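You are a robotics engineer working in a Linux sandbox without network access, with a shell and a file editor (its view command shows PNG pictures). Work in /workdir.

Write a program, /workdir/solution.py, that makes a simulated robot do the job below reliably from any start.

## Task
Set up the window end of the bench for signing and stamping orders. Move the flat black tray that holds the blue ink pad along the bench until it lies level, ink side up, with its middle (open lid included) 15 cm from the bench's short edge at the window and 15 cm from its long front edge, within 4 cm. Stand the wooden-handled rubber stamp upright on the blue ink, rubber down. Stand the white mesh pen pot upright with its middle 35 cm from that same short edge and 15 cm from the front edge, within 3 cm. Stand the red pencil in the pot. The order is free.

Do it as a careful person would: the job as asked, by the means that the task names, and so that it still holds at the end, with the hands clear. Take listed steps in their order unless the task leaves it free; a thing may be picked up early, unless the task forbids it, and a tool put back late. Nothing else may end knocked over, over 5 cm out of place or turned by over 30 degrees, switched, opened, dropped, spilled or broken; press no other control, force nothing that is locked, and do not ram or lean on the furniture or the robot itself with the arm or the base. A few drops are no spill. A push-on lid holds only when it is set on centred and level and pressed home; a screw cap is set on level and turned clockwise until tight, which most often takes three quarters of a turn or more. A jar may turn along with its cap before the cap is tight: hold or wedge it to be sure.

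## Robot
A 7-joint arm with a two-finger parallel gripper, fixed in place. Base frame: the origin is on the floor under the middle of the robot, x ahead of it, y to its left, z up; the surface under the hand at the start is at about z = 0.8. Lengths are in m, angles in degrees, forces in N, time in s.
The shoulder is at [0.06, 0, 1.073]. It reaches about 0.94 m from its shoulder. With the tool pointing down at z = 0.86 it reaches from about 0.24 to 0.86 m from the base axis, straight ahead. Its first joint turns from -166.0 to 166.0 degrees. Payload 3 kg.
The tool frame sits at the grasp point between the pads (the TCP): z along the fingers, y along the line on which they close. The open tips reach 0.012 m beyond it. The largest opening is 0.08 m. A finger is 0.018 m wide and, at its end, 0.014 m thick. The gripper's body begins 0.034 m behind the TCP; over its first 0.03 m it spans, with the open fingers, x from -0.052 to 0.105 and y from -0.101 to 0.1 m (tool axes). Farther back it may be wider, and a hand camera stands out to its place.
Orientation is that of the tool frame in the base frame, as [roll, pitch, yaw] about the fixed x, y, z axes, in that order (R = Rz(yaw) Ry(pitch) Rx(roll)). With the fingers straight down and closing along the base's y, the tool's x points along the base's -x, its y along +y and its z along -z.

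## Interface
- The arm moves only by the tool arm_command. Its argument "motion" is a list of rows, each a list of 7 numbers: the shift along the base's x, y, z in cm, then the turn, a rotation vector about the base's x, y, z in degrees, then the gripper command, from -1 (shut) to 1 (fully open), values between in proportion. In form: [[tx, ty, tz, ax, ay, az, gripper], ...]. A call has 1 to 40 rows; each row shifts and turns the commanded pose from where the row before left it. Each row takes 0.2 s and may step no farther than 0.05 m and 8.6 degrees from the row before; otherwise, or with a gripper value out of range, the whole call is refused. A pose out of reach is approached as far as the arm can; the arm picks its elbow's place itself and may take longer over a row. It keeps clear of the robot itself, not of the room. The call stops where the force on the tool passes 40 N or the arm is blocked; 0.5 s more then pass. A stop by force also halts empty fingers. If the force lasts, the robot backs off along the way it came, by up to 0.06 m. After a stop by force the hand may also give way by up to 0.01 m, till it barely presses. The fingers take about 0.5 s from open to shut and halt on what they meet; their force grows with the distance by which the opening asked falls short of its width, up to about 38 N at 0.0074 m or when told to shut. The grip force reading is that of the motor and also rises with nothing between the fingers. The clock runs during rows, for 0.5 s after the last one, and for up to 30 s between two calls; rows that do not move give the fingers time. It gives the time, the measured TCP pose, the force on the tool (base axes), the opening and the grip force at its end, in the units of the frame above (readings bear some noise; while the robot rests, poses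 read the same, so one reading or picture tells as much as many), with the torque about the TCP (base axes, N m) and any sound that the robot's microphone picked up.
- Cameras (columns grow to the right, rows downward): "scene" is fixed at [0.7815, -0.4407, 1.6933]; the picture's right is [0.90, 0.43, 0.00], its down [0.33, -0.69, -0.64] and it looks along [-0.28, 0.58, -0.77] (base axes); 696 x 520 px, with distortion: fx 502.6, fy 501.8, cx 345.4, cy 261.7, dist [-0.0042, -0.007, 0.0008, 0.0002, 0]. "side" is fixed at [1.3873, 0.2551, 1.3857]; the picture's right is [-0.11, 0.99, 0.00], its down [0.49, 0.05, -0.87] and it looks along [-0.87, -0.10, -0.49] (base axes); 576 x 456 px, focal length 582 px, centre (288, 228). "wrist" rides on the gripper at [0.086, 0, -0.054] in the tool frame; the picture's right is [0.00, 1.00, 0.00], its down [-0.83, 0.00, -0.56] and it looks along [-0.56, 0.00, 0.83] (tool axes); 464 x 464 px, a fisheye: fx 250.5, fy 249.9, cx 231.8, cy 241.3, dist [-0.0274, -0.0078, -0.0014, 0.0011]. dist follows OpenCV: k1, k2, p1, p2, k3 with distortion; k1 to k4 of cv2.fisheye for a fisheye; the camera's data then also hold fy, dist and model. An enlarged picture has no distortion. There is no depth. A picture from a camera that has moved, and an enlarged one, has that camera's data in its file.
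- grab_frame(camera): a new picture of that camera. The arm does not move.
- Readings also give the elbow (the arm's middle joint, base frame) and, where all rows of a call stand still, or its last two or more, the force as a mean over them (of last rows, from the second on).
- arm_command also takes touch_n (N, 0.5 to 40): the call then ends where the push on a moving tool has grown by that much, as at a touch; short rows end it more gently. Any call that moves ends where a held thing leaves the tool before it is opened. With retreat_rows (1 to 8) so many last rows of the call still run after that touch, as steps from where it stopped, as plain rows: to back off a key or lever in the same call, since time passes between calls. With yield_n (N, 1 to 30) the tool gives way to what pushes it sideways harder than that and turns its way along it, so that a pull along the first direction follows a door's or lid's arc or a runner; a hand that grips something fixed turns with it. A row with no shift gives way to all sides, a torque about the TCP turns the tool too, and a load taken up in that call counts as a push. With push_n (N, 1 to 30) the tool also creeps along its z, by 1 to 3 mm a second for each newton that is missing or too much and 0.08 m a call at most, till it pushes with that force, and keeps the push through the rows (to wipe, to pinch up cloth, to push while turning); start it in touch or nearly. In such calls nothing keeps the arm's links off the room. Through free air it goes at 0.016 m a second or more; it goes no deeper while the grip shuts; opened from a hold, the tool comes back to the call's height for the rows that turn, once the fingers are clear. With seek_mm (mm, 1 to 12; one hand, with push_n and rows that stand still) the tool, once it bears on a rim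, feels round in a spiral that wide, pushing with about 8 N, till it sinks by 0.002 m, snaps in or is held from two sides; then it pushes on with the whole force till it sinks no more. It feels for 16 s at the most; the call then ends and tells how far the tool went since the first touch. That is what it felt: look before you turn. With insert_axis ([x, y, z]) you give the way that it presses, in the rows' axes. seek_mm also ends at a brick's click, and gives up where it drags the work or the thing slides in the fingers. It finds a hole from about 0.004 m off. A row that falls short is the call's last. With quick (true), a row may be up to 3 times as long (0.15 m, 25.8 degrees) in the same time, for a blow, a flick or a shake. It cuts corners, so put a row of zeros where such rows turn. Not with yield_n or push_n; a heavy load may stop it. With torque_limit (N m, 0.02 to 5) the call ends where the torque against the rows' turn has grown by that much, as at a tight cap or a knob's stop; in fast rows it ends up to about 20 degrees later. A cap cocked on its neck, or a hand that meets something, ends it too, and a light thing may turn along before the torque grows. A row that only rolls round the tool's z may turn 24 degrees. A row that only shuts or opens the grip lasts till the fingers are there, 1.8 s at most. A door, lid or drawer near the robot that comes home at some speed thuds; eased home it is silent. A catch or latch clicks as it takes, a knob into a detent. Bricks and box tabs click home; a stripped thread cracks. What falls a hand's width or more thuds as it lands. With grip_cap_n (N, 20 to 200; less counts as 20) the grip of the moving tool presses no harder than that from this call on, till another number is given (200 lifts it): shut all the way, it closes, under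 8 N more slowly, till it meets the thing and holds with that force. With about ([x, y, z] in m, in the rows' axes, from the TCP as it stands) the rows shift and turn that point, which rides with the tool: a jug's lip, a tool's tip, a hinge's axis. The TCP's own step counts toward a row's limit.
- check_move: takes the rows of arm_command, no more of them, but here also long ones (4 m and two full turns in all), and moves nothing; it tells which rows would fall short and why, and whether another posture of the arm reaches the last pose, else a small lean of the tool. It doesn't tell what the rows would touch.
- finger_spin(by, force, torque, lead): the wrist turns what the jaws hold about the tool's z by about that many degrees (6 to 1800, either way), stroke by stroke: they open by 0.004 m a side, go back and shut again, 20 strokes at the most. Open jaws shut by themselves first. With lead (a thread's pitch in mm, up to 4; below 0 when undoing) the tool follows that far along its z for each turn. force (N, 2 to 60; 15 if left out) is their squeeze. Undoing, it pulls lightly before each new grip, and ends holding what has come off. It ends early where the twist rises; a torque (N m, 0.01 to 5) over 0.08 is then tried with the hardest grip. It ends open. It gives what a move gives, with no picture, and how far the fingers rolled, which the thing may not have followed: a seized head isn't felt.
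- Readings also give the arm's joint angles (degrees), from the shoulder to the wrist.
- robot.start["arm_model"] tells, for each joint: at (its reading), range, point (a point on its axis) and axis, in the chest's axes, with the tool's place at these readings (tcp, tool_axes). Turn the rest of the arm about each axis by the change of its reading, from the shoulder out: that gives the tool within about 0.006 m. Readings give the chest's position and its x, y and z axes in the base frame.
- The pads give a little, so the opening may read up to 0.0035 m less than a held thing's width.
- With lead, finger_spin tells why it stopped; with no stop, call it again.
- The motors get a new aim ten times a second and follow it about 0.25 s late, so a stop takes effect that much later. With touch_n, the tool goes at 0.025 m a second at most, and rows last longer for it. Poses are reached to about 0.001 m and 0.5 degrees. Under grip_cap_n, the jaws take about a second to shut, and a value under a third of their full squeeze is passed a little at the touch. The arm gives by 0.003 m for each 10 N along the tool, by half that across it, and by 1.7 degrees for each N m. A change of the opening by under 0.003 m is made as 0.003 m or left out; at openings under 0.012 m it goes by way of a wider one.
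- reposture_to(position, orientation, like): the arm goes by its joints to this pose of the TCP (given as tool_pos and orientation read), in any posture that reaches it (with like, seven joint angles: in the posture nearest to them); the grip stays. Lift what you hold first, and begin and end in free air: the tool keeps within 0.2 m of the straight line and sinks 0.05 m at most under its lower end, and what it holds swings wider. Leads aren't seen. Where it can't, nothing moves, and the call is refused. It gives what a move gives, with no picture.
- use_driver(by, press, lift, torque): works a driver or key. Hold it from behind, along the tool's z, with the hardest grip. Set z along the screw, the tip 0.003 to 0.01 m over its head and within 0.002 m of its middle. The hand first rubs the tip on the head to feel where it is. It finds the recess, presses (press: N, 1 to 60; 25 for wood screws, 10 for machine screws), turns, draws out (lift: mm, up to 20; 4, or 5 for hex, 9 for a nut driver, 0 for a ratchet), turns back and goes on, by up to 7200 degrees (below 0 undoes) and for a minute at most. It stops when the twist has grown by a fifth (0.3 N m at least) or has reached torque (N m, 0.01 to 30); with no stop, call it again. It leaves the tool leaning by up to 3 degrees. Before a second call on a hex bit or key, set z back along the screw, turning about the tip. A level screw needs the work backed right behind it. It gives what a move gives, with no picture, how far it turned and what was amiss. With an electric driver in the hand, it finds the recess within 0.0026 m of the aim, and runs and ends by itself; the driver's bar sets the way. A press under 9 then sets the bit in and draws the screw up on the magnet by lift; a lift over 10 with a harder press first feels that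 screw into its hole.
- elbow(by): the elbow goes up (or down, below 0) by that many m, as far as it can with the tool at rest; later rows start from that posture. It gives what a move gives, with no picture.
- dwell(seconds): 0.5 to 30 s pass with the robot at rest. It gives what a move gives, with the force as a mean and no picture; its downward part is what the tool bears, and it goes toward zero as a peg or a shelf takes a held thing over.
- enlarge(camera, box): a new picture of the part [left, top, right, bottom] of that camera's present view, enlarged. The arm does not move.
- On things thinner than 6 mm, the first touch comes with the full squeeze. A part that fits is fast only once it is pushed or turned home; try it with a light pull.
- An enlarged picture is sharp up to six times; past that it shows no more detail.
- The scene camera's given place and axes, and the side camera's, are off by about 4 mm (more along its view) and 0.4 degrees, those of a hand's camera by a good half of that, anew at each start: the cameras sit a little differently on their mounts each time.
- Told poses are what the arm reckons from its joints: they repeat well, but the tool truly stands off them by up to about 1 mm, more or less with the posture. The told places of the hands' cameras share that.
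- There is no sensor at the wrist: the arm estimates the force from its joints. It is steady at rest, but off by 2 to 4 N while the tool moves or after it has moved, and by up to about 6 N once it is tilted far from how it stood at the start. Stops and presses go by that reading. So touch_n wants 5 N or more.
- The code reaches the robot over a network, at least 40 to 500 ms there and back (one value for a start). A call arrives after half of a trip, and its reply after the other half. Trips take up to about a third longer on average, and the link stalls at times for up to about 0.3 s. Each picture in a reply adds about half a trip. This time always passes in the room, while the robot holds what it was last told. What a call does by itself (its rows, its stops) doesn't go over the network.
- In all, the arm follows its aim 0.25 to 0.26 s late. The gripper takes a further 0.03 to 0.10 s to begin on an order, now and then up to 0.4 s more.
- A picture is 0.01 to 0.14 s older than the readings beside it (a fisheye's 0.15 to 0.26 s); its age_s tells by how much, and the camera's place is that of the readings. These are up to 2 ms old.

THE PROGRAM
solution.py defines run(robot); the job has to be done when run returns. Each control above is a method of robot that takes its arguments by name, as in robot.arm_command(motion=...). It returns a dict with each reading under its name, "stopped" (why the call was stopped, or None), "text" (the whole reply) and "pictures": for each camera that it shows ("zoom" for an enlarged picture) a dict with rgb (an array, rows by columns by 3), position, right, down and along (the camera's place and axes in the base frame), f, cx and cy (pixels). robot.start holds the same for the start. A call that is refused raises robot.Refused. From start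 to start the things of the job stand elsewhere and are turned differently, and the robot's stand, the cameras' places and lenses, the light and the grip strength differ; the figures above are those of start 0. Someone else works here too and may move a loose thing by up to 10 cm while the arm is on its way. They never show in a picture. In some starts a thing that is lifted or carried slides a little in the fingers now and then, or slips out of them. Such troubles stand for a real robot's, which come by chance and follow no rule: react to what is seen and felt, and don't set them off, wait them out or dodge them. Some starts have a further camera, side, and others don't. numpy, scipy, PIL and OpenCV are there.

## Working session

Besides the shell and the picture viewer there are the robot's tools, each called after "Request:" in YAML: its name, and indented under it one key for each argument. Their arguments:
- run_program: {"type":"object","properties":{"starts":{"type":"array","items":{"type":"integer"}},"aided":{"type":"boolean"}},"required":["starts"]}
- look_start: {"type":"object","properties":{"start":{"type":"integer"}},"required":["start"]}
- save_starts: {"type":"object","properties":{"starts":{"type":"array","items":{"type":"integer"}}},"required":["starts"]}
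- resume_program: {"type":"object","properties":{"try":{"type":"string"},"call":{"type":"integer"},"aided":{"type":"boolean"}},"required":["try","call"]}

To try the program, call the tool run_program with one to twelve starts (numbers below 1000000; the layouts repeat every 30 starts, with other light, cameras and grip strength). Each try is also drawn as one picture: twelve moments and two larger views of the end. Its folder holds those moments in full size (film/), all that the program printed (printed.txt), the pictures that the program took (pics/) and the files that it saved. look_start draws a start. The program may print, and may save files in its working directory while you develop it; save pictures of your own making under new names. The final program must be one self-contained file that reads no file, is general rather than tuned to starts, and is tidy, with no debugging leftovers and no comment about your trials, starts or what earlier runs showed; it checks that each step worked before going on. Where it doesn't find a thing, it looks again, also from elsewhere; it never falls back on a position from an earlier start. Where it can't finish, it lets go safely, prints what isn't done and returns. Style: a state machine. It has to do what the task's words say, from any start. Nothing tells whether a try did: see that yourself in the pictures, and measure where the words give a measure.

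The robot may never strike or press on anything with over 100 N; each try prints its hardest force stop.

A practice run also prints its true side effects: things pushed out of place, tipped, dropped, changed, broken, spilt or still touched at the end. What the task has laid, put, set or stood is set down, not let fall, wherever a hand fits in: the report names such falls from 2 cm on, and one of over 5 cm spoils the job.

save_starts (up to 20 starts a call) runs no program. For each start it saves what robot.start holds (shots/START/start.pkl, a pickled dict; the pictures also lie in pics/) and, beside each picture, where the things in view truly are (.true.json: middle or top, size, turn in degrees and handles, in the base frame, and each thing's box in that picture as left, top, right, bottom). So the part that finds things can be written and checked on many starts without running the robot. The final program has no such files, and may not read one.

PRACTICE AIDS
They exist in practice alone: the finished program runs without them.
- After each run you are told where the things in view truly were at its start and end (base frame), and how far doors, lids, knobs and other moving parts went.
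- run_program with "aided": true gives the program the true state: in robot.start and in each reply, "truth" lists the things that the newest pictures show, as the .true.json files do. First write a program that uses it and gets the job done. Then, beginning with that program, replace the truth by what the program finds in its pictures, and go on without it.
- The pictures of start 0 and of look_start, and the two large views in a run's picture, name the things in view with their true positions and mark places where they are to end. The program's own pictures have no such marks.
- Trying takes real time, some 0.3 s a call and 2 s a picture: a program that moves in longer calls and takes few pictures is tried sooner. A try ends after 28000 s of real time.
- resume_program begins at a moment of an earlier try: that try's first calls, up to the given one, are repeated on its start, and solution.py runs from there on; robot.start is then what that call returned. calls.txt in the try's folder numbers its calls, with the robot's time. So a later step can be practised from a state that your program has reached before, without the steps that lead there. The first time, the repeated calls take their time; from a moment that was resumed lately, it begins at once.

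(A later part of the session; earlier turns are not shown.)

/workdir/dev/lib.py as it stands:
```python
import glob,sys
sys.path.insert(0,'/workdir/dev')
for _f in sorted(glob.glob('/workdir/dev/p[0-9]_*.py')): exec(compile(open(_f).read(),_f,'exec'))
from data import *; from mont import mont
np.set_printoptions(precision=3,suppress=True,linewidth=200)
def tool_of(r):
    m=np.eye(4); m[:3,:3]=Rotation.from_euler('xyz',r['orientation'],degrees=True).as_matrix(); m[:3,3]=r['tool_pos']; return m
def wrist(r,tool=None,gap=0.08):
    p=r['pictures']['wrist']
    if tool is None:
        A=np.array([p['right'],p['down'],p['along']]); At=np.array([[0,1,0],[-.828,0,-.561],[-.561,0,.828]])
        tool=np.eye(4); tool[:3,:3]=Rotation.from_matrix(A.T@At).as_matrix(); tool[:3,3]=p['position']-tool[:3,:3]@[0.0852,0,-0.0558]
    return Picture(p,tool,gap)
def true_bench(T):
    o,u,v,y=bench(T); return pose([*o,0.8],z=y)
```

```bash
cd /workdir/dev && cat p5_arm.py p6_plan.py
```

```text
# ---------------------------------------------------------------- the arm

OPEN = 0.08
TOUCH_N = 6


class Setback(Exception):
    """A step did not go as planned."""


def fingers_down(at, camera_heading):
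    return pose(at, x=180, z=camera_heading)


def backed(tools, by):
    return shifted(tools, -by * tools[..., :3, 2])


def turn_between(start, end):
    """The shorter turn about the vertical that lines up the closing axes of two tool poses."""
    return wrap(heading(end[:3, 1]) - heading(start[:3, 1]))


def line(start, end, turn=None, step=0.04):
    """The poses after start on a straight way to end, which turns so far about the vertical."""
    turn = turn_between(start, end) if turn is None else turn
    shift = end[:3, 3] - start[:3, 3]
    tip = Rotation.from_matrix((pose(z=-turn) @ end)[:3, :3] @ start[:3, :3].T).as_rotvec()
    count = 1 + int(max(np.linalg.norm(shift) / step,
                        (abs(turn) + np.degrees(np.linalg.norm(tip))) / 7))
    share = np.arange(1, count + 1)[:, None] / count
    turns = Rotation.from_rotvec(share * np.radians(turn) * UP) * Rotation.from_rotvec(share * tip)
    poses = np.tile(np.eye(4), (count, 1, 1))
    poses[:, :3, :3] = turns.as_matrix() @ start[:3, :3]
    poses[:, :3, 3] = start[:3, 3] + share * shift
    return poses


class Chain:
    """The arm's kinematics, solved with the elbow straight above the line to the wrist."""

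    def __init__(self, start):
        model = start["arm_model"]
        chest, origin = np.array(start["chest axes"]), np.array(start["chest position"])
        self.zero, self.limits = np.array(model["at"]), np.array(model["range"])
        self.points = model["point"] @ chest + origin
        self.axes = np.array([unit(axis) for axis in model["axis"] @ chest])
        self.tcp = model["tcp"] @ chest + origin
        self.turned = Rotation.from_matrix((model["tool_axes"] @ chest).T).as_matrix()
        self.shoulder = self.points[0]

    def _forward(self, joints):
        turn, shift = np.tile(np.eye(3), (len(joints), 1, 1)), np.zeros((len(joints), 3))
        axes, points = [], []
        for angles, axis, point in zip((joints - self.zero).T, self.axes, self.points):
            axes.append(turn @ axis)
            points.append(turn @ point + shift)
            turn = turn @ Rotation.from_rotvec(np.outer(angles, axis), degrees=True).as_matrix()
            shift = points[-1] - turn @ point
        return turn @ self.tcp + shift, turn @ self.turned, np.stack(axes, 1), np.stack(points, 1)

    def solve(self, tools):
        """The joint angles for poses, and by how much they miss."""
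        places, turns = tools[:, :3, 3], tools[:, :3, :3]
        joints = np.tile([0.0, 20, 0, 115, 0, 45, 0], (len(tools), 1))
        joints[:, 0] = heading((places - 0.2 * turns[:, :, 2] - self.shoulder).T)
        left = np.swapaxes(self._forward(joints)[1], 1, 2) @ turns
        joints[:, 6] = heading([left[:, 0, 0] + left[:, 1, 1], left[:, 1, 0] - left[:, 0, 1]])
        for _ in range(16):
            tcp, turned, axes, points = self._forward(joints)
            askew = Rotation.from_matrix(turns @ np.swapaxes(turned, 1, 2)).as_rotvec()
            miss = np.concatenate([3 * (places - tcp), askew], 1)
            effect = np.concatenate([3 * np.cross(axes, tcp[:, None] - points), axes], 2)
            effect[:, 2] = 0
            change = effect @ np.linalg.solve(
                np.swapaxes(effect, 1, 2) @ effect + 2e-3 * np.eye(6), miss[..., None])
            joints += np.degrees(change / np.maximum(1, np.abs(change).max(1, keepdims=True) / 0.35))[..., 0]
        middle = self.limits[6].mean()
        joints[:, 6] = middle + wrap(joints[:, 6] - middle)
        return joints, np.linalg.norm(miss, axis=1)

    def strain(self, tools):
        """How hard poses are on the arm (infinite out of reach), and their joint angles."""
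        joints, miss = self.solve(tools)
        spare = np.minimum(joints - self.limits[:, 0], self.limits[:, 1] - joints)
        cost = (0.8 * ramp(spare[:, 6], 40, 8) ** 2 + 0.4 * ramp(joints[:, 5], 22, 0) ** 2
                + 0.4 * ramp(joints[:, 3], 50, 30) + 0.3 * ramp(np.abs(joints[:, 4]), 50, 100))
        return np.where((miss < 0.004) & (spare.min(1) > 6) & (joints[:, 3] > 30), cost, np.inf), joints

    @staticmethod
    def wrist_turn(start, end, from_joints, to_joints):
        """The turn between two poses that keeps the last joint within its range."""
        change = to_joints - from_joints
        short = turn_between(start, end)
        return short + 360 * np.round((change[0] - change[6] - short) / 360)


class Arm:
    """The robot's controls, in terms of tool poses."""

    def __init__(self, robot):
        self.robot, self.reading, self.chain = robot, robot.start, Chain(robot.start)
        self.grip = 1.0

    @property
    def tool(self):
        roll, pitch, yaw = self.reading["orientation"]
        return pose(self.reading["tool_pos"], x=roll, y=pitch, z=yaw)

    @property
    def gap(self):
        return self.reading["finger_gap"]

    def _rows(self, poses):
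        poses = np.concatenate([self.tool[None], poses])
        turns = Rotation.from_matrix(poses[1:, :3, :3] @ np.swapaxes(poses[:-1, :3, :3], 1, 2))
        return np.column_stack([100 * np.diff(poses[:, :3, 3], axis=0),
                                turns.as_rotvec(degrees=True), np.full(len(turns), self.grip)]).tolist()

    def follow(self, poses, step=0.04):
        poses = np.concatenate([line(a, b, step=step) for a, b in zip([self.tool, *poses], poses)])
        for first in range(0, len(poses), 40):
            self.reading = self.robot.arm_command(motion=self._rows(poses[first:first + 40]))
            if self.reading["stopped"]:
                raise Setback(self.reading["stopped"])
        if np.linalg.norm(self.tool[:3, 3] - poses[-1, :3, 3]) > 0.008:
            raise Setback("the arm fell short")

    def move(self, end, turn=None, step=0.04):
        self.follow(line(self.tool, end, turn, step))

    def feel_to(self, end):
        """Goes slowly toward a pose until something is touched; gives the way that is left."""
        self.reading = self.robot.arm_command(
            motion=self._rows(line(self.tool, end, step=0.003)[:40]), touch_n=TOUCH_N)
        return np.linalg.norm(self.tool[:3, 3] - end[:3, 3])

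    def swing_to(self, end):
        """Moves through free air, turning the way that the wrist can."""
        joints = self.chain.solve(np.array([self.tool, end]))[0]
        joints[0, 6] += 360 * np.round((self.reading["joint angles"][6] - joints[0, 6]) / 360)
        self.move(end, Chain.wrist_turn(self.tool, end, *joints))

    def centre_elbow(self):
        if abs(self.reading["joint angles"][2]) > 25:
            joints = self.chain.solve(self.tool[None])[0][0]
            self.reading = self.robot.reposture_to(
                position=self.reading["tool_pos"], orientation=self.reading["orientation"],
                like=joints.tolist())

    def open_to(self, width):
        self.grip = width / 0.04 - 1
        self.reading = self.robot.arm_command(motion=[[0, 0, 0, 0, 0, 0, self.grip]])

    def picture(self, camera="wrist"):
        self.reading = self.robot.dwell(seconds=0.5)
        return self.as_picture(self.robot.grab_frame(camera=camera), camera)

    def as_picture(self, reply, camera):
        data = reply["pictures"][camera]
        return Picture(data, self.tool, self.gap) if camera == "wrist" else Picture(data)


# ---------------------------------------------------------------- grasps and routes

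# opening, shut: the gaps asked before and at the grasp.  held: the gaps that show a good hold.
# lift: the height at which it is carried.  felt: whether the fingers go down to what it lies on.
Handling = namedtuple("Handling", "opening shut held lift felt")
HANDLING = {
    "tray": Handling(0.030, 0.0, (0.0008, 0.007), 0.0, True),
    "stamp": Handling(0.055, 0.021, (0.024, 0.036), 0.033, False),
    "pot": Handling(0.030, 0.0, (0.0015, 0.010), 0.025, False),
    "pencil": Handling(0.060, 0.0, (0.003, 0.010), 0.028, True),
}
SLIDE = {"tray": 0.008, "stamp": 0.006, "pot": 0.008, "pencil": 0.012}
HOVER, NEAR = 0.11, 0.05                               # how far from a grasp the hand stops to look
ROOMY, TIGHT = 0.011, -0.002                           # the room that a plan should and must have

# A grasp is the tool's pose in the thing's frame as the fingers come down, and once they are shut.
Grasp = namedtuple("Grasp", "pick hold cost")
# A goal is a pose for the thing and the way (a vector) from there to where it is let down from.
Goal = namedtuple("Goal", "pose approach cost")
Plan = namedtuple("Plan", "cost room grasp goal route")


def tray_grasps():
    """Pinches of the open lid's wall, best with the ink in the camera's view."""
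    walls = [((x, y), 90) for x in (-0.054, 0.054) for y in (0.02, 0.036, 0.052)]
    walls += [((x, 0.071), 0) for x in (-0.03, 0, 0.03)]
    for (at, yaw), flip in itertools.product(walls, (0, 180)):
        tool = fingers_down((*at, LID_FLOOR + TIP + 0.001), yaw + flip)
        yield Grasp(tool, tool, 0.15 * (yaw == 0) + 0.1 * (flip == 0) + abs(at[1] - 0.036))


def stamp_grasps():
    """Holds on the knob, deep enough to outlast a small slide."""
    for yaw, pitch, roll in itertools.product(range(0, 360, 15), range(-45, 46, 15), (-20, 0, 20)):
        tool = backed(pose((0, 0, KNOB_Z), x=180 + roll, y=pitch, z=yaw), -0.006)
        yield Grasp(tool, tool, 0.05 * abs(np.sin(np.radians(yaw * 2))) + (roll / 60) ** 2)


def pot_grasps():
    """Pinches of the rim."""
    for yaw, side, pitch in itertools.product(range(0, 360, 15), (1, -1), (-15, 0, 15)):
        tool = pose(z=yaw) @ pose((0, side * (POT_RADIUS - 0.002), POT_HEIGHT - 0.014),
                                  x=180, y=pitch)
        yield Grasp(tool, tool, 0.0)


def pencil_grasps():
    """Holds near one end, leaning toward the other.

    Where room or reach is short the hand comes down off-centre or askew, and the closing fingers
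    draw the pencil in.
    """
    for end, back, lean in itertools.product((0, 180), (0.055, 0.042), (0, 12, 22, 32)):
        angle = np.radians(lean)
        z = TIP * np.cos(angle) + 0.009 * np.sin(angle) - PENCIL_RADIUS + 0.0005
        spot = pose(z=end) @ pose((-back, 0, 0))
        for flip, (skew, aside) in itertools.product((0, 180), [(0, 0)] + [
                (k * skew, k * aside) for k in (1, -1)
                for skew, aside in ((0, 0.011), (0, 0.021), (22, 0), (45, 0))]):
            hand = pose((0, 0, z), x=180, y=-lean) @ pose(z=flip)
            cost = (8 * abs(back - 0.055) + abs(lean - 22) / 300 + flip / 450
                    + abs(skew) / 90 + 16 * abs(aside))
            yield Grasp(spot @ pose((0, aside, 0), z=skew) @ hand, spot @ hand, cost)


GRASPS = {"tray": list(tray_grasps()), "stamp": list(stamp_grasps()),
          "pot": list(pot_grasps()), "pencil": list(pencil_grasps())}


def crowding(room):
    return np.exp(-np.maximum(room, -0.03) / 0.009)


def hand_tilt(tools):
    return 180 - tilt(tools)


class Planner:
    """Chooses a grasp, a goal and a low route between them that leave the most room."""

    def __init__(self, bench, chain):
        self.bench, self.chain = bench, chain

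    def _rate(self, name, tools, skip):
        """Cost, room and joint angles of opening the hand at poses and coming or going there."""
        cost, room = np.full(len(tools), np.inf), np.full(len(tools), -1.0)
        joints = np.zeros((len(tools), 7))
        fit = np.flatnonzero(hand_tilt(tools) < 56)
        if len(fit):
            strain, joints[fit] = self.chain.strain(tools[fit])
            strain = np.maximum(strain, self.chain.strain(backed(tools[fit], HOVER))[0])
            fit, strain = fit[np.isfinite(strain)], strain[np.isfinite(strain)]
        if len(fit):
            room[fit] = np.min([self.bench.hand_room(backed(tools[fit], by), HANDLING[name].opening,
                                                     skip) for by in (0, NEAR)], axis=0)
            cost[fit] = strain + crowding(room[fit]) + (hand_tilt(tools[fit]) / 90) ** 2
        return cost, room, joints

    def pick(self, name, goals, skip=()):
        """The best plan for taking a thing from where it rests to one of the goals, or None."""
        grasps = GRASPS[name]
        tools = self.bench.things[name] @ np.array([grasp.pick for grasp in grasps])
        cost, room, joints = self._rate(name, tools, (name, *skip))
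        cost += [grasp.cost for grasp in grasps]
        best = [i for i in np.argsort(cost)[:max(16, 300 // len(goals))] if np.isfinite(cost[i])]
        return self._onward(name, goals, skip,
                            [(tools[i], grasps[i], cost[i], room[i], joints[i]) for i in best])

    def carry(self, name, tool, grasp, goals):
        """The best plan for a thing that is already in the hand, or None."""
        joints = self.chain.solve(tool[None])[0][0]
        return self._onward(name, goals, (), [(tool, grasp, 0, 1, joints)])

    def _onward(self, name, goals, skip, starts):
        """Pairs starts with goals, and looks for routes for the best pairs that differ enough."""
        pairs = list(itertools.product(starts, goals))
        if not pairs:
            return None
        ends = np.array([goal.pose @ start[1].hold for start, goal in pairs])
        options = []
        for ((tool, grasp, cost, room, joints), goal), end, end_cost, end_room, end_joints in zip(
                pairs, ends, *self._rate(name, ends, (name, *self.bench.riders(name), *skip))):
            if np.isfinite(end_cost):
                turn = Chain.wrist_turn(tool, end, joints, end_joints)
                cost += end_cost + goal.cost + abs(turn) / 900
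                options.append((Plan(cost, min(room, end_room), grasp, goal, None), tool, end, turn))
        best, tried = None, []
        for plan, tool, end, turn in sorted(options, key=lambda option: option[0].cost):
            if len(tried) >= 12 or best and plan.cost > best.cost - 0.05:
                break
            mark = np.append([tool, end], turn / 90)
            if all(np.abs(mark - other).max() > 0.4 for other in tried):
                tried.append(mark)
                cost, room, route = self._route(name, tool, plan.grasp.hold,
                                                shifted(end, plan.goal.approach), turn, skip)
                if plan.cost + cost < (best.cost if best else np.inf):
                    best = plan._replace(cost=plan.cost + cost, room=min(plan.room, room),
                                         route=route)
        return best

    @staticmethod
    def _routes(first, last, turn):
        """Ways from first to last, each with its detour: level at first, then rising to tip."""
        way = (last - first)[:3, 3] * [1, 1, 0]
        length = np.linalg.norm(way) + 1e-6
        along = way / length
        if np.abs(spun(first, turn) - last)[:3, :3].max() < 0.5:
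            drafts = [(line(first, last, turn, 0.025), [], 0)]
        else:
            high = shifted(last, -along * min(length, 0.14))
            drafts = []
            for early in (1, 0):
                low = shifted(spun(first, early * turn), along * max(length - 0.24, 0))
                drafts.append((line(first, low, early * turn, 0.025),
                               [line(low, high, (1 - early) * turn, 0.025),
                                line(high, last, step=0.025)], (1 - early) * 0.06))
        bends = [(0, 0.5, 0.5)]
        if length > 0.15:
            bends += [(far, a, b) for far in (0.035, -0.035, 0.07, -0.07, 0.11, -0.11)
                      for a, b in ((0.2, 0.2), (0.5, 0.5), (0.8, 0.8), (0.2, 0.7))]
        for (far, a, b), (level, rest, cost) in itertools.product(bends, drafts):
            if len(level) > 4 or not far:
                aside = np.interp(np.linspace(0, 1, len(level) + 1)[1:], (0, a, b, 1), (0, far, far, 0))
                bent = shifted(level, np.outer(aside, np.cross(UP, along)))
                yield np.concatenate([first[None], bent, *rest]), cost + abs(far)

    def _route(self, name, tool, hold, last, turn, skip):
        """Cost, room and tool poses of the best way for a held thing."""
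        lowest = apply(tool @ np.linalg.inv(hold), box_points(SHAPES[name].boxes, 1))[:, 2].min()
        rise = 0 if name == "tray" else max(BENCH_Z + HANDLING[name].lift - lowest, 0)
        best = np.inf, -1, None
        for route, detour in self._routes(shifted(tool, rise * UP), last, turn):
            if detour < best[0] - 0.1:
                room = self.room_along(name, route, hold, skip)
                cost = (crowding(room).max() + crowding(room).mean()) / 2 + detour
                if name != "tray":
                    across = self.bench.local((route @ np.linalg.inv(hold))[:, :3, 3])[:, 1]
                    cost += 0.8 * ramp(across, 0.16, 0.04).mean()
                if cost < best[0]:
                    best = cost, room.min(), route
        cost, room, route = best
        strain, joints = self.chain.strain(route)
        smooth = np.abs(np.diff(joints, axis=0)).max() < 45
        return cost + strain.max() / 2 if smooth else np.inf, room, route

    @staticmethod
    def lane(name, plan):
        """The low points that hand and thing pass through on a plan's route."""
        things = plan.route @ np.linalg.inv(plan.grasp.hold)
        points = np.concatenate([apply(plan.route, HAND_POINTS),
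                                 apply(things, box_points(SHAPES[name].boxes, 0.02))], axis=1)
        return points[points[..., 2] < BENCH_Z + 0.12]

    def room_along(self, name, route, hold, skip=()):
        """The room for hand and thing along a route; where it starts tight, only a loss counts."""
        things = route @ np.linalg.inv(hold)
        room = self.bench.thing_room(name, things, skip)
        if room[0] < ROOMY:
            gone = np.linalg.norm(things[:, :3, 3] - things[0, :3, 3], axis=1)
            room += (ROOMY + 0.003 - room[0]) * ramp(gone, 0.12, 0.06)
        inside = self.bench.local(things[:, :3, 3])[:, 1]
        inside -= min(inside[0], 0.07) - 0.03
        hand = self.bench.hand_room(route, HANDLING[name].held[1],
                                    (name, *self.bench.riders(name), *skip))
        return np.min([room, inside, hand], axis=0)
```

```bash
cd /workdir/dev && cat p7_job.py debug.py ed.py res.py
```

```text
# ---------------------------------------------------------------- the job

TRAY_SPOT, POT_SPOT = (0.15, 0.15), (0.35, 0.15)       # from the window end and the front edge
TASKS = {
    "tray": "the ink tray is not at its place",
    "stamp": "the stamp is not standing on the ink",
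    "pot": "the pen pot is not standing at its place",
    "pencil": "the pencil is not standing in the pot",
}
SUPPORT = {"stamp": "tray", "pencil": "pot"}
TRAVEL_Z = BENCH_Z + 0.21
CARRY_STEP = 0.028
# Views: along the bench, across it, height, and the camera's side of the hand (0 is along).
# Views for the corner are reckoned from the front edge abreast of the robot, away from the things.
CORNER_VIEWS = [(0.04, 0.08, 0.36), (0.14, 0.06, 0.3), (0.11, 0.15, 0.33), (0.18, 0.04, 0.38),
                (0, 0.04, 0.26), (-0.15, 0.08, 0.36), (-0.25, 0.06, 0.3)]
SURVEY = [(0.25, 0.24, 0.28, 180), (0.5, 0.29, 0.27, 180), (0.78, 0.28, 0.27, 170),
          (0.9, 0.1, 0.28, 235)]
SEARCH = [(along, across, 0.3, side) for across, side in ((0.18, 270), (0.1, 200))
          for along in (0.25, 0.5, 0.75, 1.05)]
MOST_TRIES, MOST_STEPS = 9, 400


class Job:
    """The state machine: each state is a method that returns the next one, or None at the end."""

    def __init__(self, robot):
        self.robot, self.arm = robot, Arm(robot)
        self.bench = self.planner = None
        self.range = {}                 # how far off the camera was when a thing was measured
        self.tries = Counter()
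        self.name = self.goals = self.plan = None
        self.holding = self.checked = False

    def run(self):
        state = self.find_bench
        for _ in range(MOST_STEPS):
            try:
                state = state()
            except (Setback, self.robot.Refused) as trouble:
                print(f"{state.__name__} ({self.name}): {trouble}")
                self.tries[self.name] += 1
                state = self.recover if self.bench else self.finish
            if state is None:
                return
        self.let_go()
        self.finish()

    # ---- moving the empty hand

    def within_reach(self, point, most=0.73):
        out = (point - self.arm.chain.shoulder) * [1, 1, 0]
        return point + unit(out) * (np.clip(np.linalg.norm(out), 0.38, most) - np.linalg.norm(out))

    def aloft(self, tool):
        """The upright pose at travelling height that belongs to a pose."""
        point = np.append(tool[:2, 3], max(tool[2, 3], TRAVEL_Z))
        return fingers_down(self.within_reach(point, 0.77), heading(tool[:3, 1]) + 90)

    def travel(self, end):
        arm = self.arm
        if np.abs(arm.tool - end)[:3, :3].max() < 0.3 and np.abs(arm.tool - end)[:3, 3].max() < 0.04:
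            return arm.move(end)
        if arm.tool[2, 3] < TRAVEL_Z - 0.005:
            arm.move(self.aloft(arm.tool))
        arm.centre_elbow()
        arm.swing_to(self.aloft(end))
        arm.centre_elbow()
        if np.abs(arm.tool - end).max() > 0.01:
            arm.move(end)

    def view(self, point, camera_heading=None):
        """Goes to a point, by default with the camera toward the robot, and takes a picture."""
        point = self.within_reach(point)
        if camera_heading is None:
            camera_heading = heading(self.arm.chain.shoulder - point)
        self.travel(fingers_down(point, camera_heading))
        return self.arm.picture()

    def view_bench(self, along, across, height, side):
        direction = self.bench.frame[:3, :3] @ pose(z=side)[:3, 0]
        return self.view(self.bench.at(along, across, height), heading(direction))

    # ---- seeing

    def sight(self, picture, name, near, radius):
        """The best fit of a thing near a place, in any way that it may rest."""
        things, rests = self.bench.things, SHAPES[name].rests
        found = sightings(picture, name, near, radius, rests)
        support = things.get(SUPPORT.get(name))
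        if support is not None and np.linalg.norm(support[:2, 3] - near[:2]) < radius + 0.05:
            if name == "pencil":
                found = [s for s in found if self.bench.distance_to(
                    "pot", apply(s.pose, box_points(SHAPES[name].boxes, 0.02))).min() > -0.004]
                found.append(sight_pencil_in_pot(picture, support))
            else:
                on_ink = sightings(picture, name, anchor_of("tray", support), 0.06, rests,
                                   BENCH_Z + INK[2], 2)
                found = ([s for s in found if not over_ink_half(support, s.pose[:3, 3])]
                         + [s for s in on_ink if over_ink_half(support, s.pose[:3, 3])])
        found = [s for s in found if self.bench.local(s.pose[:3, 3])[:2].min() > -0.01]
        return max(found, key=lambda s: s.score, default=Sighting(0, None))

    def update(self, picture, name):
        """Measures a thing anew if the picture shows it; tells whether it did."""
        known = self.bench.things.get(name)
        if known is None:
            found = self.sight(picture, name, picture.origin, 0.45)
        else:
            anchor = anchor_of(name, known)
            if np.linalg.norm(anchor - picture.origin) > 0.55:
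                return False
            if name == "pencil" and self.in_place(name):
                found = sight_pencil_in_pot(picture, self.bench.things["pot"])
            else:
                found = settle(Closeup(picture, SHAPES[name], anchor), known, name != "pot")
            if found.score < SURE + 0.1:
                found = max(found, self.sight(picture, name, anchor, 0.16), key=lambda s: s.score)
        if found.score < SURE:
            return False
        distance = np.linalg.norm(anchor_of(name, found.pose) - picture.origin)
        if (known is None or distance < max(self.range[name], 0.3)
                or moved(name, known, found.pose) > 0.025):
            self.bench.note(name, found.pose)
            self.range[name] = distance
        return True

    def study(self, picture, names=tuple(TASKS)):
        """Takes a picture into the map; gives the names of the things that it shows."""
        self.bench.carve(picture)
        return [name for name in names if self.update(picture, name)]

    # ---- what is left to do

    def in_place(self, name, margin=0.0):
        things = self.bench.things
        if name not in things or SUPPORT.get(name, name) not in things:
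            return False
        thing = things[name]
        if name in ("tray", "pot"):
            spot, slack = (TRAY_SPOT, 0.028) if name == "tray" else (POT_SPOT, 0.02)
            return np.linalg.norm(self.bench.local(thing[:3, 3])[:2] - spot) < slack - margin
        on_support = np.linalg.inv(things[SUPPORT[name]]) @ thing
        if name == "pencil":
            return abs(thing[2, 0]) > 0.7 and np.linalg.norm(on_support[:2, 3]) < POT_RADIUS
        rubber = apply(on_support, corners(*STAMP_RUBBER))[:, :2] - INK[:2]
        return tilt(thing) < 5 and (np.abs(rubber) + margin < INK_HALF).all()

    def goals_for(self, name):
        bench, lift = self.bench, HANDLING[name].lift * UP
        if name in ("tray", "pot"):
            spot = bench.at(*(TRAY_SPOT if name == "tray" else POT_SPOT))
            return [Goal(pose(spot, z=yaw), lift, 0) for yaw in range(0, 360, 15)]
        support = bench.things[SUPPORT[name]]
        if name == "stamp":
            return [Goal(support @ pose(INK, z=yaw), lift - INK[2] * UP, 0) for yaw in (0, 180)]
        goals = []
        for azimuth, lean, end in itertools.product(range(0, 360, 20), (14, 24), (1, -1)):
            thing = pencil_in_pot(support, azimuth, lean, end, 0.046 * np.tan(np.radians(lean)))
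            goals.append(Goal(thing, -end * thing[:3, 0] * 0.125, lean / 150))
        return goals

    def parking_for(self, name, keep_clear=None):
        """Goals on free wood near a thing, away from the points to keep clear."""
        bench, here = self.bench, self.bench.things[name]
        spots = level_grid(bench.frame, np.arange(0.2, 0.95, 0.03), np.arange(0.1, 0.3, 0.02))
        spots = spots.reshape(-1, 3)
        cost = np.linalg.norm(spots - here[:3, 3], axis=1) / 2 + crowding(
            bench.room(spots + 0.005 * UP, (name,)) - SHAPES[name].size + 0.01)
        cost += crowding(bench.room(spots + 0.12 * UP, (name,)) - 0.05)
        cost += ramp(np.linalg.norm((spots - self.arm.chain.shoulder)[:, :2], axis=1), 0.7, 0.85)
        if keep_clear is not None:
            apart = spatial.cKDTree(keep_clear[:, :2]).query(spots[:, :2])[0]
            cost += 3 * crowding(apart - SHAPES[name].size + 0.015)
        goals = []
        for i in np.argsort(cost)[:6]:
            for yaw in range(0, 360, 45):
                thing = pose(spots[i], z=heading(here[:3, 0]) + yaw) @ SHAPES[name].rests[0][0]
                goals.append(Goal(thing, HANDLING[name].lift * UP, cost[i]))
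        return goals

    # ---- states

    def find_bench(self):
        """Finds the front edge below the things, and then the corner at the window."""
        arm = self.arm
        pictures = [arm.as_picture(arm.reading, camera) for camera in arm.reading["pictures"]]
        arm.open_to(OPEN)
        height = max(arm.tool[2, 3], BENCH_Z + 0.33)
        arm.move(shifted(arm.tool, (height - arm.tool[2, 3]) * UP))
        place, front = np.array([0.55, 0, BENCH_Z]), None
        for aside in (0, -15, 15, -30):
            seen = [s for picture in pictures
                    for s in sightings(picture, "tray", place, 0.6, SHAPES["tray"].rests, count=3)]
            best = max(seen, key=lambda s: s.score, default=None)
            if best and best.score > SURE + 0.1:
                place = best.pose[:3, 3]
            above = self.within_reach(np.append(place[:2], height), 0.6)
            pictures.append(self.view(pose(z=aside)[:3, :3] @ above))
            front = find_front_edge(pictures, place) if aside else None
            if front is not None:
                break
        if front is None:
            raise Setback("the bench's front edge was not found")
        away = -np.sign((place - front[:3, 3]) @ front[:3, 0])
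        near, corner = [], None
        for along, across, up in CORNER_VIEWS:
            point = apply(front, np.array([[away * along, across, up]]))[0]
            near.append(self.view(point, heading(-front[:3, 1])))
            corner = find_corner(near, front) if len(near) > 2 else None
            if corner is not None:
                break
        if corner is None:
            raise Setback("the bench's corner was not found")
        self.bench = Bench(refine_corner(near, corner), (TRAY_SPOT, POT_SPOT))
        self.planner = Planner(self.bench, arm.chain)
        for picture in pictures + near:
            if picture.on_hand:
                self.study(picture)
        return self.survey

    def survey(self):
        for view in SURVEY:
            self.study(self.view_bench(*view))
        return self.choose

    def choose(self):
        """Takes up the first thing that is not in place."""
        for name in TASKS:
            if self.in_place(name) or self.tries[name] >= MOST_TRIES:
                continue
            if name not in SUPPORT or SUPPORT[name] in self.bench.things:
                self.name, self.checked = name, False
                return self.inspect if name in self.bench.things else self.search
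        return self.finish if self.checked else self.check

    def search(self):
        """Looks for a missing thing where a fixed camera suggests, and then all along the bench."""
        name, middle = self.name, self.bench.at(0.6, 0.2)
        self.view_bench(*SEARCH[0])
        hint = self.sight(self.arm.picture("scene"), name, middle, 0.65)
        if hint.score > SURE - 0.1 and name in self.study(self.view(hint.pose[:3, 3] + 0.25 * UP)):
            return self.choose
        for view in SEARCH:
            if name in self.study(self.view_bench(*view)):
                return self.choose
        self.tries[name] += MOST_TRIES // 3
        raise Setback("not found")

    def inspect(self):
        """Measures the chosen thing from straight above."""
        point = np.append(self.bench.things[self.name][:2, 3], TRAVEL_Z + 0.01)
        for turn in (0, 70):
            camera_heading = heading(self.arm.chain.shoulder - point) + turn
            if self.name in self.study(self.view(point, camera_heading)):
                return self.choose if self.in_place(self.name, 0.005) else self.make_plan
        del self.bench.things[self.name]
        raise Setback("it is no longer where it was")

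    def make_plan(self):
        """Plans the chosen thing's move; where that is tight, another move that eases it."""
        name, things, planner = self.name, self.bench.things, self.planner
        direct = partial(self.goals_for, name)
        plan = planner.pick(name, direct())
        room = plan.room if plan else -1
        best = room, name, direct, plan
        for mover, goals, skip in self.easing_moves(room) if room < ROOMY else ():
            first = planner.pick(mover, goals())
            if first and first.room > best[0] and self.tries[mover] < MOST_TRIES:
                before = dict(things)
                self.bench.shift(mover, first.goal.pose)
                onward = planner.pick(name, direct(), skip)
                things.update(before)
                if onward and min(first.room, onward.room) - 0.003 > best[0]:
                    best = min(first.room, onward.room) - 0.003, mover, goals, first
            if best[0] > ROOMY:
                break
        if best[0] < TIGHT:
            self.study(self.view_bench(*SEARCH[self.tries[name] % len(SEARCH)]))
            raise Setback("there is no room to take it")
        _, self.name, self.goals, self.plan = best
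        return self.approach

    def easing_moves(self, room):
        """Moves that may make room: the thing to move, its goals, and what is left to move next."""
        name = self.name
        loose = [n for n in self.bench.things
                 if n != name and (n in self.bench.riders(name) or not self.in_place(n))]
        for count in range(1, len(loose) + 1):
            for blockers in itertools.combinations(loose, count):
                free = self.planner.pick(name, self.goals_for(name), blockers)
                if free and free.room > room + 0.004:
                    room, (mover, *later) = free.room, blockers
                    if (name, mover) == ("tray", "stamp") and not self.in_place(mover):
                        yield mover, partial(self.goals_for, mover), later
                    lane = self.planner.lane(name, free)
                    yield mover, partial(list, self.parking_for(mover, lane)), later
        yield name, partial(list, self.parking_for(name)), ()

    def approach(self):
        """Comes down on the thing in two stages, looking each time whether it is still there."""
        name, arm, things = self.name, self.arm, self.bench.things
        planned = things[name]
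        self.travel(backed(planned @ self.plan.grasp.pick, HOVER))
        arm.open_to(HANDLING[name].opening)
        for stand_off in (HOVER, NEAR):
            if stand_off == NEAR:
                arm.move(backed(things[name] @ self.plan.grasp.pick, NEAR), step=0.02)
            if name not in self.study(arm.picture()):
                raise Setback("it is not under the hand")
            if moved(name, planned, things[name]) > 0.015:
                raise Setback("it has moved")
            things[name] = aligned(name, things[name], planned)
        return self.grasp

    def grasp(self):
        name, arm, handling = self.name, self.arm, HANDLING[self.name]
        target = self.bench.things[name] @ self.plan.grasp.pick
        arm.move(backed(target, NEAR - 0.01))
        arm.feel_to(shifted(target, -0.005 * UP * handling.felt))
        if arm.tool[2, 3] > target[2, 3] + 0.007:
            raise Setback("the fingers met something on the way down")
        if handling.felt:
            arm.move(shifted(arm.tool, 0.001 * UP))
        arm.open_to(handling.shut)
        if not handling.held[0] < arm.gap < handling.held[1]:
            raise Setback("the fingers did not get hold of it")
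        self.holding = True
        self.tries[name] += 1
        arm.move(shifted(arm.tool, (self.plan.route[0, 2, 3] - target[2, 3]).clip(0, 0.05) * UP),
                 step=0.015)
        self.level_route()
        return self.carry

    def level_route(self):
        """Keeps the tray's route at the height at which the fingers felt its lid."""
        if self.name == "tray":
            self.plan.route[:, 2, 3] = self.arm.tool[2, 3]

    def carry(self):
        """Checks the hold and the way ahead, and goes one leg of the route."""
        name, arm, plan = self.name, self.arm, self.plan
        picture = arm.picture()
        if arm.gap < HANDLING[name].held[0]:
            raise Setback("it has slipped out of the fingers")
        expected = arm.tool @ np.linalg.inv(plan.grasp.hold)
        slid = False
        self.bench.shift(name, expected)
        before = dict(self.bench.things)
        self.study(picture, [n for n in before if n != name])
        others = max([moved(n, before[n], self.bench.things[n]) for n in before if n != name],
                     default=0)
        if slid or others > 0.008:
            grasp = plan.grasp._replace(hold=np.linalg.inv(self.bench.things[name]) @ arm.tool)
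            plan = self.planner.carry(name, arm.tool, grasp, self.goals())
            if plan is None or plan.room < min(ROOMY / 2, self.plan.room - 0.003):
                raise Setback("the way is no longer clear")
            self.plan = plan
            self.level_route()
        elif len(plan.route) == 0:
            return self.place
        leg = plan.route[:8 if len(plan.route) > 11 else None]
        arm.follow(leg, CARRY_STEP)
        self.plan = plan._replace(route=plan.route[len(leg):])
        return self.carry

    def place(self):
        """Lets the thing down until it is felt to stand, and sees where it has come to rest."""
        name, arm, goal = self.name, self.arm, self.plan.goal
        if name != "tray":
            target = goal.pose @ self.plan.grasp.hold
            if np.linalg.norm(goal.approach) > 0.1:
                arm.feel_to(shifted(target, goal.approach / 2))
            left = arm.feel_to(shifted(target, -0.025 * unit(goal.approach)))
            if left > 0.055:
                arm.move(shifted(target, goal.approach), step=0.02)
                raise Setback("it met something on the way down")
        self.bench.shift(name, arm.tool @ np.linalg.inv(self.plan.grasp.hold))
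        self.release()
        return self.review

    def release(self):
        arm = self.arm
        self.holding = False
        arm.open_to(arm.gap + 0.028)
        arm.move(backed(arm.tool, HOVER), step=0.02)

    def review(self):
        """Measures the thing that the hand has just left."""
        near = self.bench.things.pop(self.name)[:3, 3]
        self.arm.open_to(OPEN)
        for look in range(3):
            picture = self.arm.picture() if look == 0 else self.view(
                np.append(near[:2], TRAVEL_Z + 0.02), heading(-near) + 70 * (look - 1))
            self.study(picture, list(self.bench.things))
            found = self.sight(picture, self.name, near, 0.12 + 0.1 * look)
            if found.score > SURE:
                self.bench.note(self.name, found.pose)
                self.range[self.name] = np.linalg.norm(found.pose[:3, 3] - picture.origin)
                break
        return self.choose

    def recover(self):
        """Frees the hand after a setback."""
        was_holding = self.holding
        self.let_go()
        return self.review if was_holding else self.choose

    def let_go(self):
        """Sets down whatever is still held, opens the fingers and lifts the hand clear."""
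        arm = self.arm
        if self.holding:
            self.holding = False
            self.bench.shift(self.name, arm.tool @ np.linalg.inv(self.plan.grasp.hold))
            if arm.gap > HANDLING[self.name].held[0] and self.name != "tray":
                self.set_down_here()
        if arm.tool[2, 3] < TRAVEL_Z - 0.005:
            if self.name and arm.gap < HANDLING[self.name].held[1]:
                arm.open_to(arm.gap + 0.025)
            arm.move(backed(arm.tool, np.clip(BENCH_Z + 0.15 - arm.tool[2, 3], 0.01, HOVER)), step=0.02)
        arm.open_to(OPEN)

    def set_down_here(self):
        name, arm = self.name, self.arm
        plan = self.planner.carry(name, arm.tool, self.plan.grasp, self.parking_for(name))
        if plan and plan.room > TIGHT:
            arm.follow(plan.route, CARRY_STEP)
        for _ in range(3):
            if arm.feel_to(shifted(arm.tool, -0.1 * UP)) > 0.004:
                break
        self.bench.shift(name, arm.tool @ np.linalg.inv(self.plan.grasp.hold))

    def check(self):
        """Looks the finished end of the bench over with the hand clear of everything."""
        self.name, seen = None, set()
        for view in ((0.27, 0.16, 0.26, 270), (0.3, 0.15, 0.26, 190)):
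            seen.update(self.study(self.view_bench(*view)))
        for name in TASKS:
            if self.in_place(name) and name not in seen:
                del self.bench.things[name]
                self.tries[name] += 1
        self.checked = True
        return self.choose

    def finish(self):
        left = [text for name, text in TASKS.items() if not (self.bench and self.in_place(name))]
        print("Not done: " + "; ".join(left) + "." if left else "Done.")


def run(robot):
    Job(robot).run()


import pickle as _pk, time as _tm
_NM={'tray':'ink pad','stamp':'rubber stamp','pot':'pen pot','pencil':'pencil'}
_LOG=[]; _J={}; _print=print; _TXT=[]
def print(*a):
    t=' '.join(map(str,a)); _TXT.append(t)
    if t.startswith(('Done','Not done','END')): _print(t)
class _Robot:
    def __init__(s,r): s.r=r; s.start=r.start; s.Refused=r.Refused; s.n=0; s.truth={}; s.keep(r.start,'start')
    def keep(s,x,name):
        for t in x.get('truth',[]) or []:
            if 'centre' in t: s.truth[t['name']]=dict(t,n=s.n)
        if x.get('pictures'):
            j=_J.get('job')
            _LOG.append(dict(n=s.n,state=_J.get('state'),name=j and j.name,truth=x.get('truth'),tool=j and j.arm.tool,gap=j and j.arm.gap,cams={c:{k:v for k,v in p.items() if k!='rgb'} for c,p in x['pictures'].items()},
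               things=j and j.bench and dict(j.bench.things),frame=j and j.bench and j.bench.frame,grasp=j and j.plan and j.plan.grasp.hold))
    def __getattr__(s,k):
        f=getattr(s.r,k)
        def g(**a):
            s.n+=1; x=f(**a); s.keep(x,k)
            if k=='reposture_to' or x.get('stopped') and 'touch_n' not in a: print('    ',s.n,k,x.get('stopped'),x['joint angles'])
            if x.get('text') and 'sound' in x['text'].lower(): print('    ',s.n,[l for l in x['text'].split('\n') if 'sound' in l.lower()])
            return x
        return g
def _err(name,p):
    r=_J['robot']; t=r.truth.get(_NM[name])
    if not t or t['n']!=r.n: return ''
    c=apply(p,np.array([[0,0,dict(tray=.008,stamp=.039,pot=.049,pencil=0)[name]]]))[0]
    return f" err {np.round((c-t['centre'])*1000).astype(int).tolist()}"
def _wrap():
    fe=globals()['find_edge']
    def f(*a):
        r=fe(*a); print(f'   edge {r[0]:.3f} n{len(a[0])}'); return r
    globals()['find_edge']=f
    sh=Bench.shift
    def g(s,name,p):
        sh(s,name,p)
        if _J['state']=='carry': print(f'   held gap {_J["job"].arm.gap:.4f} nominal{_err(name,p)}')
    Bench.shift=g
    nt=Bench.note
    def h(s,name,p):
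        old=s.things.get(name); nt(s,name,p)
        if old is None or moved(name,old,p)>0.008: print(f'   {name} at {s.local(p[:3,3]).round(3).tolist()} tilt {tilt(p):.0f}{_err(name,p)}')
    Bench.note=h
    ft=Arm.feel_to
    def k(s,e):
        r=ft(s,e); print(f'   feel left {r*1000:.1f} z {s.tool[2,3]:.4f} f {s.reading["wrist_force"]}'); return r
    Arm.feel_to=k
    import functools
    for n in 'find_bench survey choose search inspect make_plan approach grasp carry place review recover check finish'.split():
        def w(fn):
            @functools.wraps(fn)
            def m(s):
                _J['state']=fn.__name__; t=_tm.process_time()
                if fn.__name__ not in('choose','carry'): print(f"{_J['robot'].n} {fn.__name__} {s.name} t={s.arm.reading['t']:.0f} j={np.round(s.arm.reading['joint angles']).astype(int).tolist()}")
                r=fn(s)
                if fn.__name__=='make_plan': p=s.plan; print(f'   plan {s.name} cost {p.cost:.2f} room {p.room*1000:.0f} to {s.bench.local(p.goal.pose[:3,3]).round(2).tolist()} tilt {hand_tilt(s.bench.things[s.name]@p.grasp.pick):.0f}/{hand_tilt(p.goal.pose@p.grasp.hold):.0f} n {len(p.route)} cpu {_tm.process_time()-t:.1f}')
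                return r
            return m
        setattr(Job,n,w(getattr(Job,n)))
def run(robot):
    if 'job' not in _J: _wrap()
    _LOG.clear(); _J.clear(); r=_J['robot']=_Robot(robot); j=_J['job']=Job(r)
    try: j.run()
    finally:
        _pk.dump(dict(log=_LOG,frame=j.bench and j.bench.frame,things=j.bench and j.bench.things,free=j.bench and np.packbits(j.bench.free)),open('log.pkl','wb'))
        print('END t',j.arm.reading['t'],'tries',dict(j.tries),'cpu',round(_tm.process_time()))
        open('dbg.txt','w').write('\n'.join(_TXT)+'\n'); _TXT.clear()
def sub(f,a,b):
    s=open(f).read(); assert s.count(a)==1,(f,a,s.count(a)); open(f,'w').write(s.replace(a,b))
def between(f,a,b,new):
    s=open(f).read(); i=s.index(a); j=s.index(b,i) if b else len(s); open(f,'w').write(s[:i]+new+s[j:])
import sys,glob,re,os
for run in sorted(glob.glob(f'/workdir/runs/{sys.argv[1]}_*'),key=lambda d:int(d.split('start')[1])):
    f=run+'/dbg.txt'
    if not os.path.exists(f): print(run,open(run+'/printed.txt').read()[-600:]); continue
    print('==',os.path.basename(run)); L=open(f).read().split('\n'); last=''
    for l in L:
        if re.match(r'\d+ \w+ ',l): last=l.split()[0]
        m=re.search(r'nominal err (\[.*\])',l)
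        if re.match(r'[a-z_]+ \(',l) or 'sound' in l or (m and max(map(abs,eval(m.group(1))))>5) or (len(sys.argv)>2 and ('plan ' in l and 'make_' not in l or 'edge' in l)) or l.startswith(('Not','END')): print('  ',last,l.strip()[:130])
```

```bash
cd /workdir && tail -n 60 solution.py; ls runs | tail -20; cat runs/014*/printed.txt | tail -40; cat dev/t16.py; cat dev/runlog.py
```

```text
import numpy as np
from scipy.spatial.transform import Rotation as Ro
def run(robot):
    S={'r':robot.start}
    def cmd(rows,**k): S['r']=robot.arm_command(motion=rows,**k); return S['r']
    def pen():
        z=robot.enlarge(camera='wrist',box=[160,270,310,420]); return [t['centre'] for t in z.get('truth',[]) if t['name']=='pencil']
    def lean(by,g):
        R=Ro.from_euler('xyz',S['r']['orientation'],degrees=True).as_matrix(); n=int(abs(by)/6)+1
        cmd([[0,0,0,*(R[:,1]*by/n),g]]*n)
    def trial(tag,back,cap,shut=-1):
        g=-0.4
        cmd([[0,0,-0.2,0,0,0,g]]*20,touch_n=6); z0=S['r']['tool_pos'][2]
        if back: cmd([[0,0,back/10,0,0,0,g]])
        z1=S['r']['tool_pos'][2]
        r=cmd([[0,0,0,0,0,0,shut]],grip_cap_n=cap); z2=r['tool_pos'][2]; f=r['wrist_force'][2]; st=r['stopped'] and 'STOP'
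        cmd([[0,0,0.5,0,0,0,-1]]*3); cmd([[0,0,0,0,0,0,-1]]*3,grip_cap_n=200); r=S['r']; p=pen()
        print(tag,'pitch',r['orientation'][1],f'back {back} cap {cap} touch {z0} before {1000*(z1-z0):.1f} after {1000*(z2-z0):.1f} f {f} {st} gap {r["finger_gap"]} pencil over corner',p and round(1000*(p[0][2]-0.8-(r['tool_pos'][2]-z0)),1))
        cmd([[0,0,-0.2,0,0,0,-1]]*20,touch_n=6); cmd([[0,0,0,0,0,0,g]]); cmd([[0,0,2,0,0,0,g]])
    cmd([[0,0,0,0,0,0,-1]],grip_cap_n=20); cmd([[0,0,0,0,0,0,-0.4]]); cmd([[0,0,2,0,0,0,-0.4]])
    for k in range(3):
        trial('a',1,200); trial('b',1,20); trial('c',0,20); trial('d',-1,20)
        lean(-10 if False else 10*np.sign(-S['r']['orientation'][1])*-1*-1*1,-0.4) if False else None
        R=Ro.from_euler('xyz',S['r']['orientation'],degrees=True).as_matrix()
        lean(10 if (Ro.from_rotvec(R[:,1]*0.1).as_matrix()@R)[2,2]<R[2,2] else -10,-0.4)
007_start68
008_start0
009_start0
010_start0
010_start1
010_start2
010_start3
010_start4
010_start5
011_start0
011_start1
011_start10
011_start3
011_start4
011_start6
011_start7
011_start8
012_start3
013_start3
014_start3
a pitch -32.3 back 1 cap 200 touch 0.815 before 1.2 after 1.1 f 0.7 None gap 0.0054 pencil over corner 3.4
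b pitch -32.3 back 1 cap 20 touch 0.815 before 1.1 after 0.9 f -0.4 None gap 0.0054 pencil over corner 2.9
c pitch -32.3 back 0 cap 20 touch 0.815 before 0.0 after 0.0 f 0.5 None gap 0.0056 pencil over corner 3.6
d pitch -32.0 back -1 cap 20 touch 0.815 before 0.0 after 0.0 f 3.8 None gap 0.0056 pencil over corner 4.0
a pitch -22.0 back 1 cap 200 touch 0.8146 before 1.1 after 1.2 f -0.4 None gap 0.0054 pencil over corner 2.4
b pitch -22.1 back 1 cap 20 touch 0.8144 before 1.0 after 1.1 f -1.1 None gap 0.0054 pencil over corner 3.3
c pitch -22.0 back 0 cap 20 touch 0.8146 before 0.0 after -0.1 f 0.2 None gap 0.0054 pencil over corner 4.4
d pitch -22.0 back -1 cap 20 touch 0.8143 before 0.0 after 0.0 f 4.1 None gap 0.0054 pencil over corner 3.7
a pitch -12.2 back 1 cap 200 touch 0.8136 before 1.4 after 1.3 f 1.1 None gap 0.0053 pencil over corner 3.1
b pitch -12.2 back 1 cap 20 touch 0.8134 before 1.1 after 0.7 f 1.6 None gap 0.0055 pencil over corner 3.1
c pitch -12.2 back 0 cap 20 touch 0.8135 before 0.0 after 0.1 f -0.1 None gap 0.0053 pencil over corner 2.7
d pitch -12.1 back -1 cap 20 touch 0.8135 before 0.0 after 0.0 f 3.6 None gap 0.0053 pencil over corner 4.3
from runlog import *
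ims=[]
for tag,a,b,name in (('010_start1',61,69,'tray'),('010_start3',55,80,'tray'),('010_start5',210,235,'pencil')):
    D,L=load(tag)
    for e in L:
        if a<=e['n']<=b and e['cam']=='wrist' and (name=='pencil' or e['state']=='approach'):
            P=pic(e); th=e['things']
            if name=='tray':
                c=Closeup(P,SHAPES[name],anchor_of(name,th[name])); s=settle(c,th[name])
            else:
                s=sight_pencil_in_pot(P,th['pot']); c=Closeup(P,SHAPES["pencil"], th['pot'][:3, 3] + 0.075 * UP, 160)
            print(tag,e['n'],e['state'],round(s.score,2),np.round(c.scores(s.pose),2), truth(e,name) and (s.pose[:3,3]-truth(e,name)['centre']).round(3)); ims.append(draw(e,[(name,s.pose)]))
cv2.imwrite('/workdir/m1.png',mont(ims,4,480))
from lib import *
import pickle,os,json
NM={'tray':'ink pad','stamp':'rubber stamp','pot':'pen pot','pencil':'pencil'}
def load(tag):
    run=sorted(glob.glob(f'/workdir/runs/{tag}*'))[0]
    D=pickle.load(open(run+'/log.pkl','rb')); files=sorted(glob.glob(run+'/pics/*.json'),key=lambda f:int(os.path.basename(f).split('_')[0]))
    metas=[(f,json.load(open(f))) for f in files]; out=[]; k=0
    for e in D['log']:
        for c,p in e['cams'].items():
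            if e['n']==0: f=run+f'/pics/000_{c}.json'
            else:
                while not(metas[k][0].endswith(f'_{c}.json') and '/000_' not in metas[k][0]): k+=1
                f=metas[k][0]; k+=1
            out.append(dict(e,cam=c,data=p,file=f[:-5]+'.png'))
    return D,out
def pic(e):
    d=dict(e['data'],rgb=cv2.imread(e['file'])[:,:,::-1])
    return Picture(d,e['tool'],e['gap']) if e['cam']=='wrist' and e['tool'] is not None else Picture(d)
def truth(e,name):
    for t in e['truth'] or []:
        if t['name']==NM[name]: return t
def draw(e,things=None,crop=None):
    P=pic(e); im=cv2.imread(e['file']); S=2; im=cv2.resize(im,None,fx=S,fy=S,interpolation=cv2.INTER_CUBIC)
    for n,p in (things or []):
        for paint,pts in SHAPES[n].parts:
            px=P.project(apply(p,pts)[None])[0]
            if (px>-50).all(): cv2.polylines(im,[cv2.convexHull(np.int32((px+.5)*S))],True,(0,255,0),1)
    cv2.putText(im,f"{e['n']} {e['state']} {e['name']}",(5,30),0,1,(0,255,255),2); return im
if __name__=='__main__':
    D,L=load(sys.argv[1]); a,b=int(sys.argv[2]),int(sys.argv[3])
    ims=[draw(e,list((e['things'] or {}).items()) if len(sys.argv)>6 else None) for e in L if a<=e['n']<=b]
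    cv2.imwrite('/workdir/m1.png',mont(ims,int(sys.argv[4]),int(sys.argv[5]))); print(len(ims))
```

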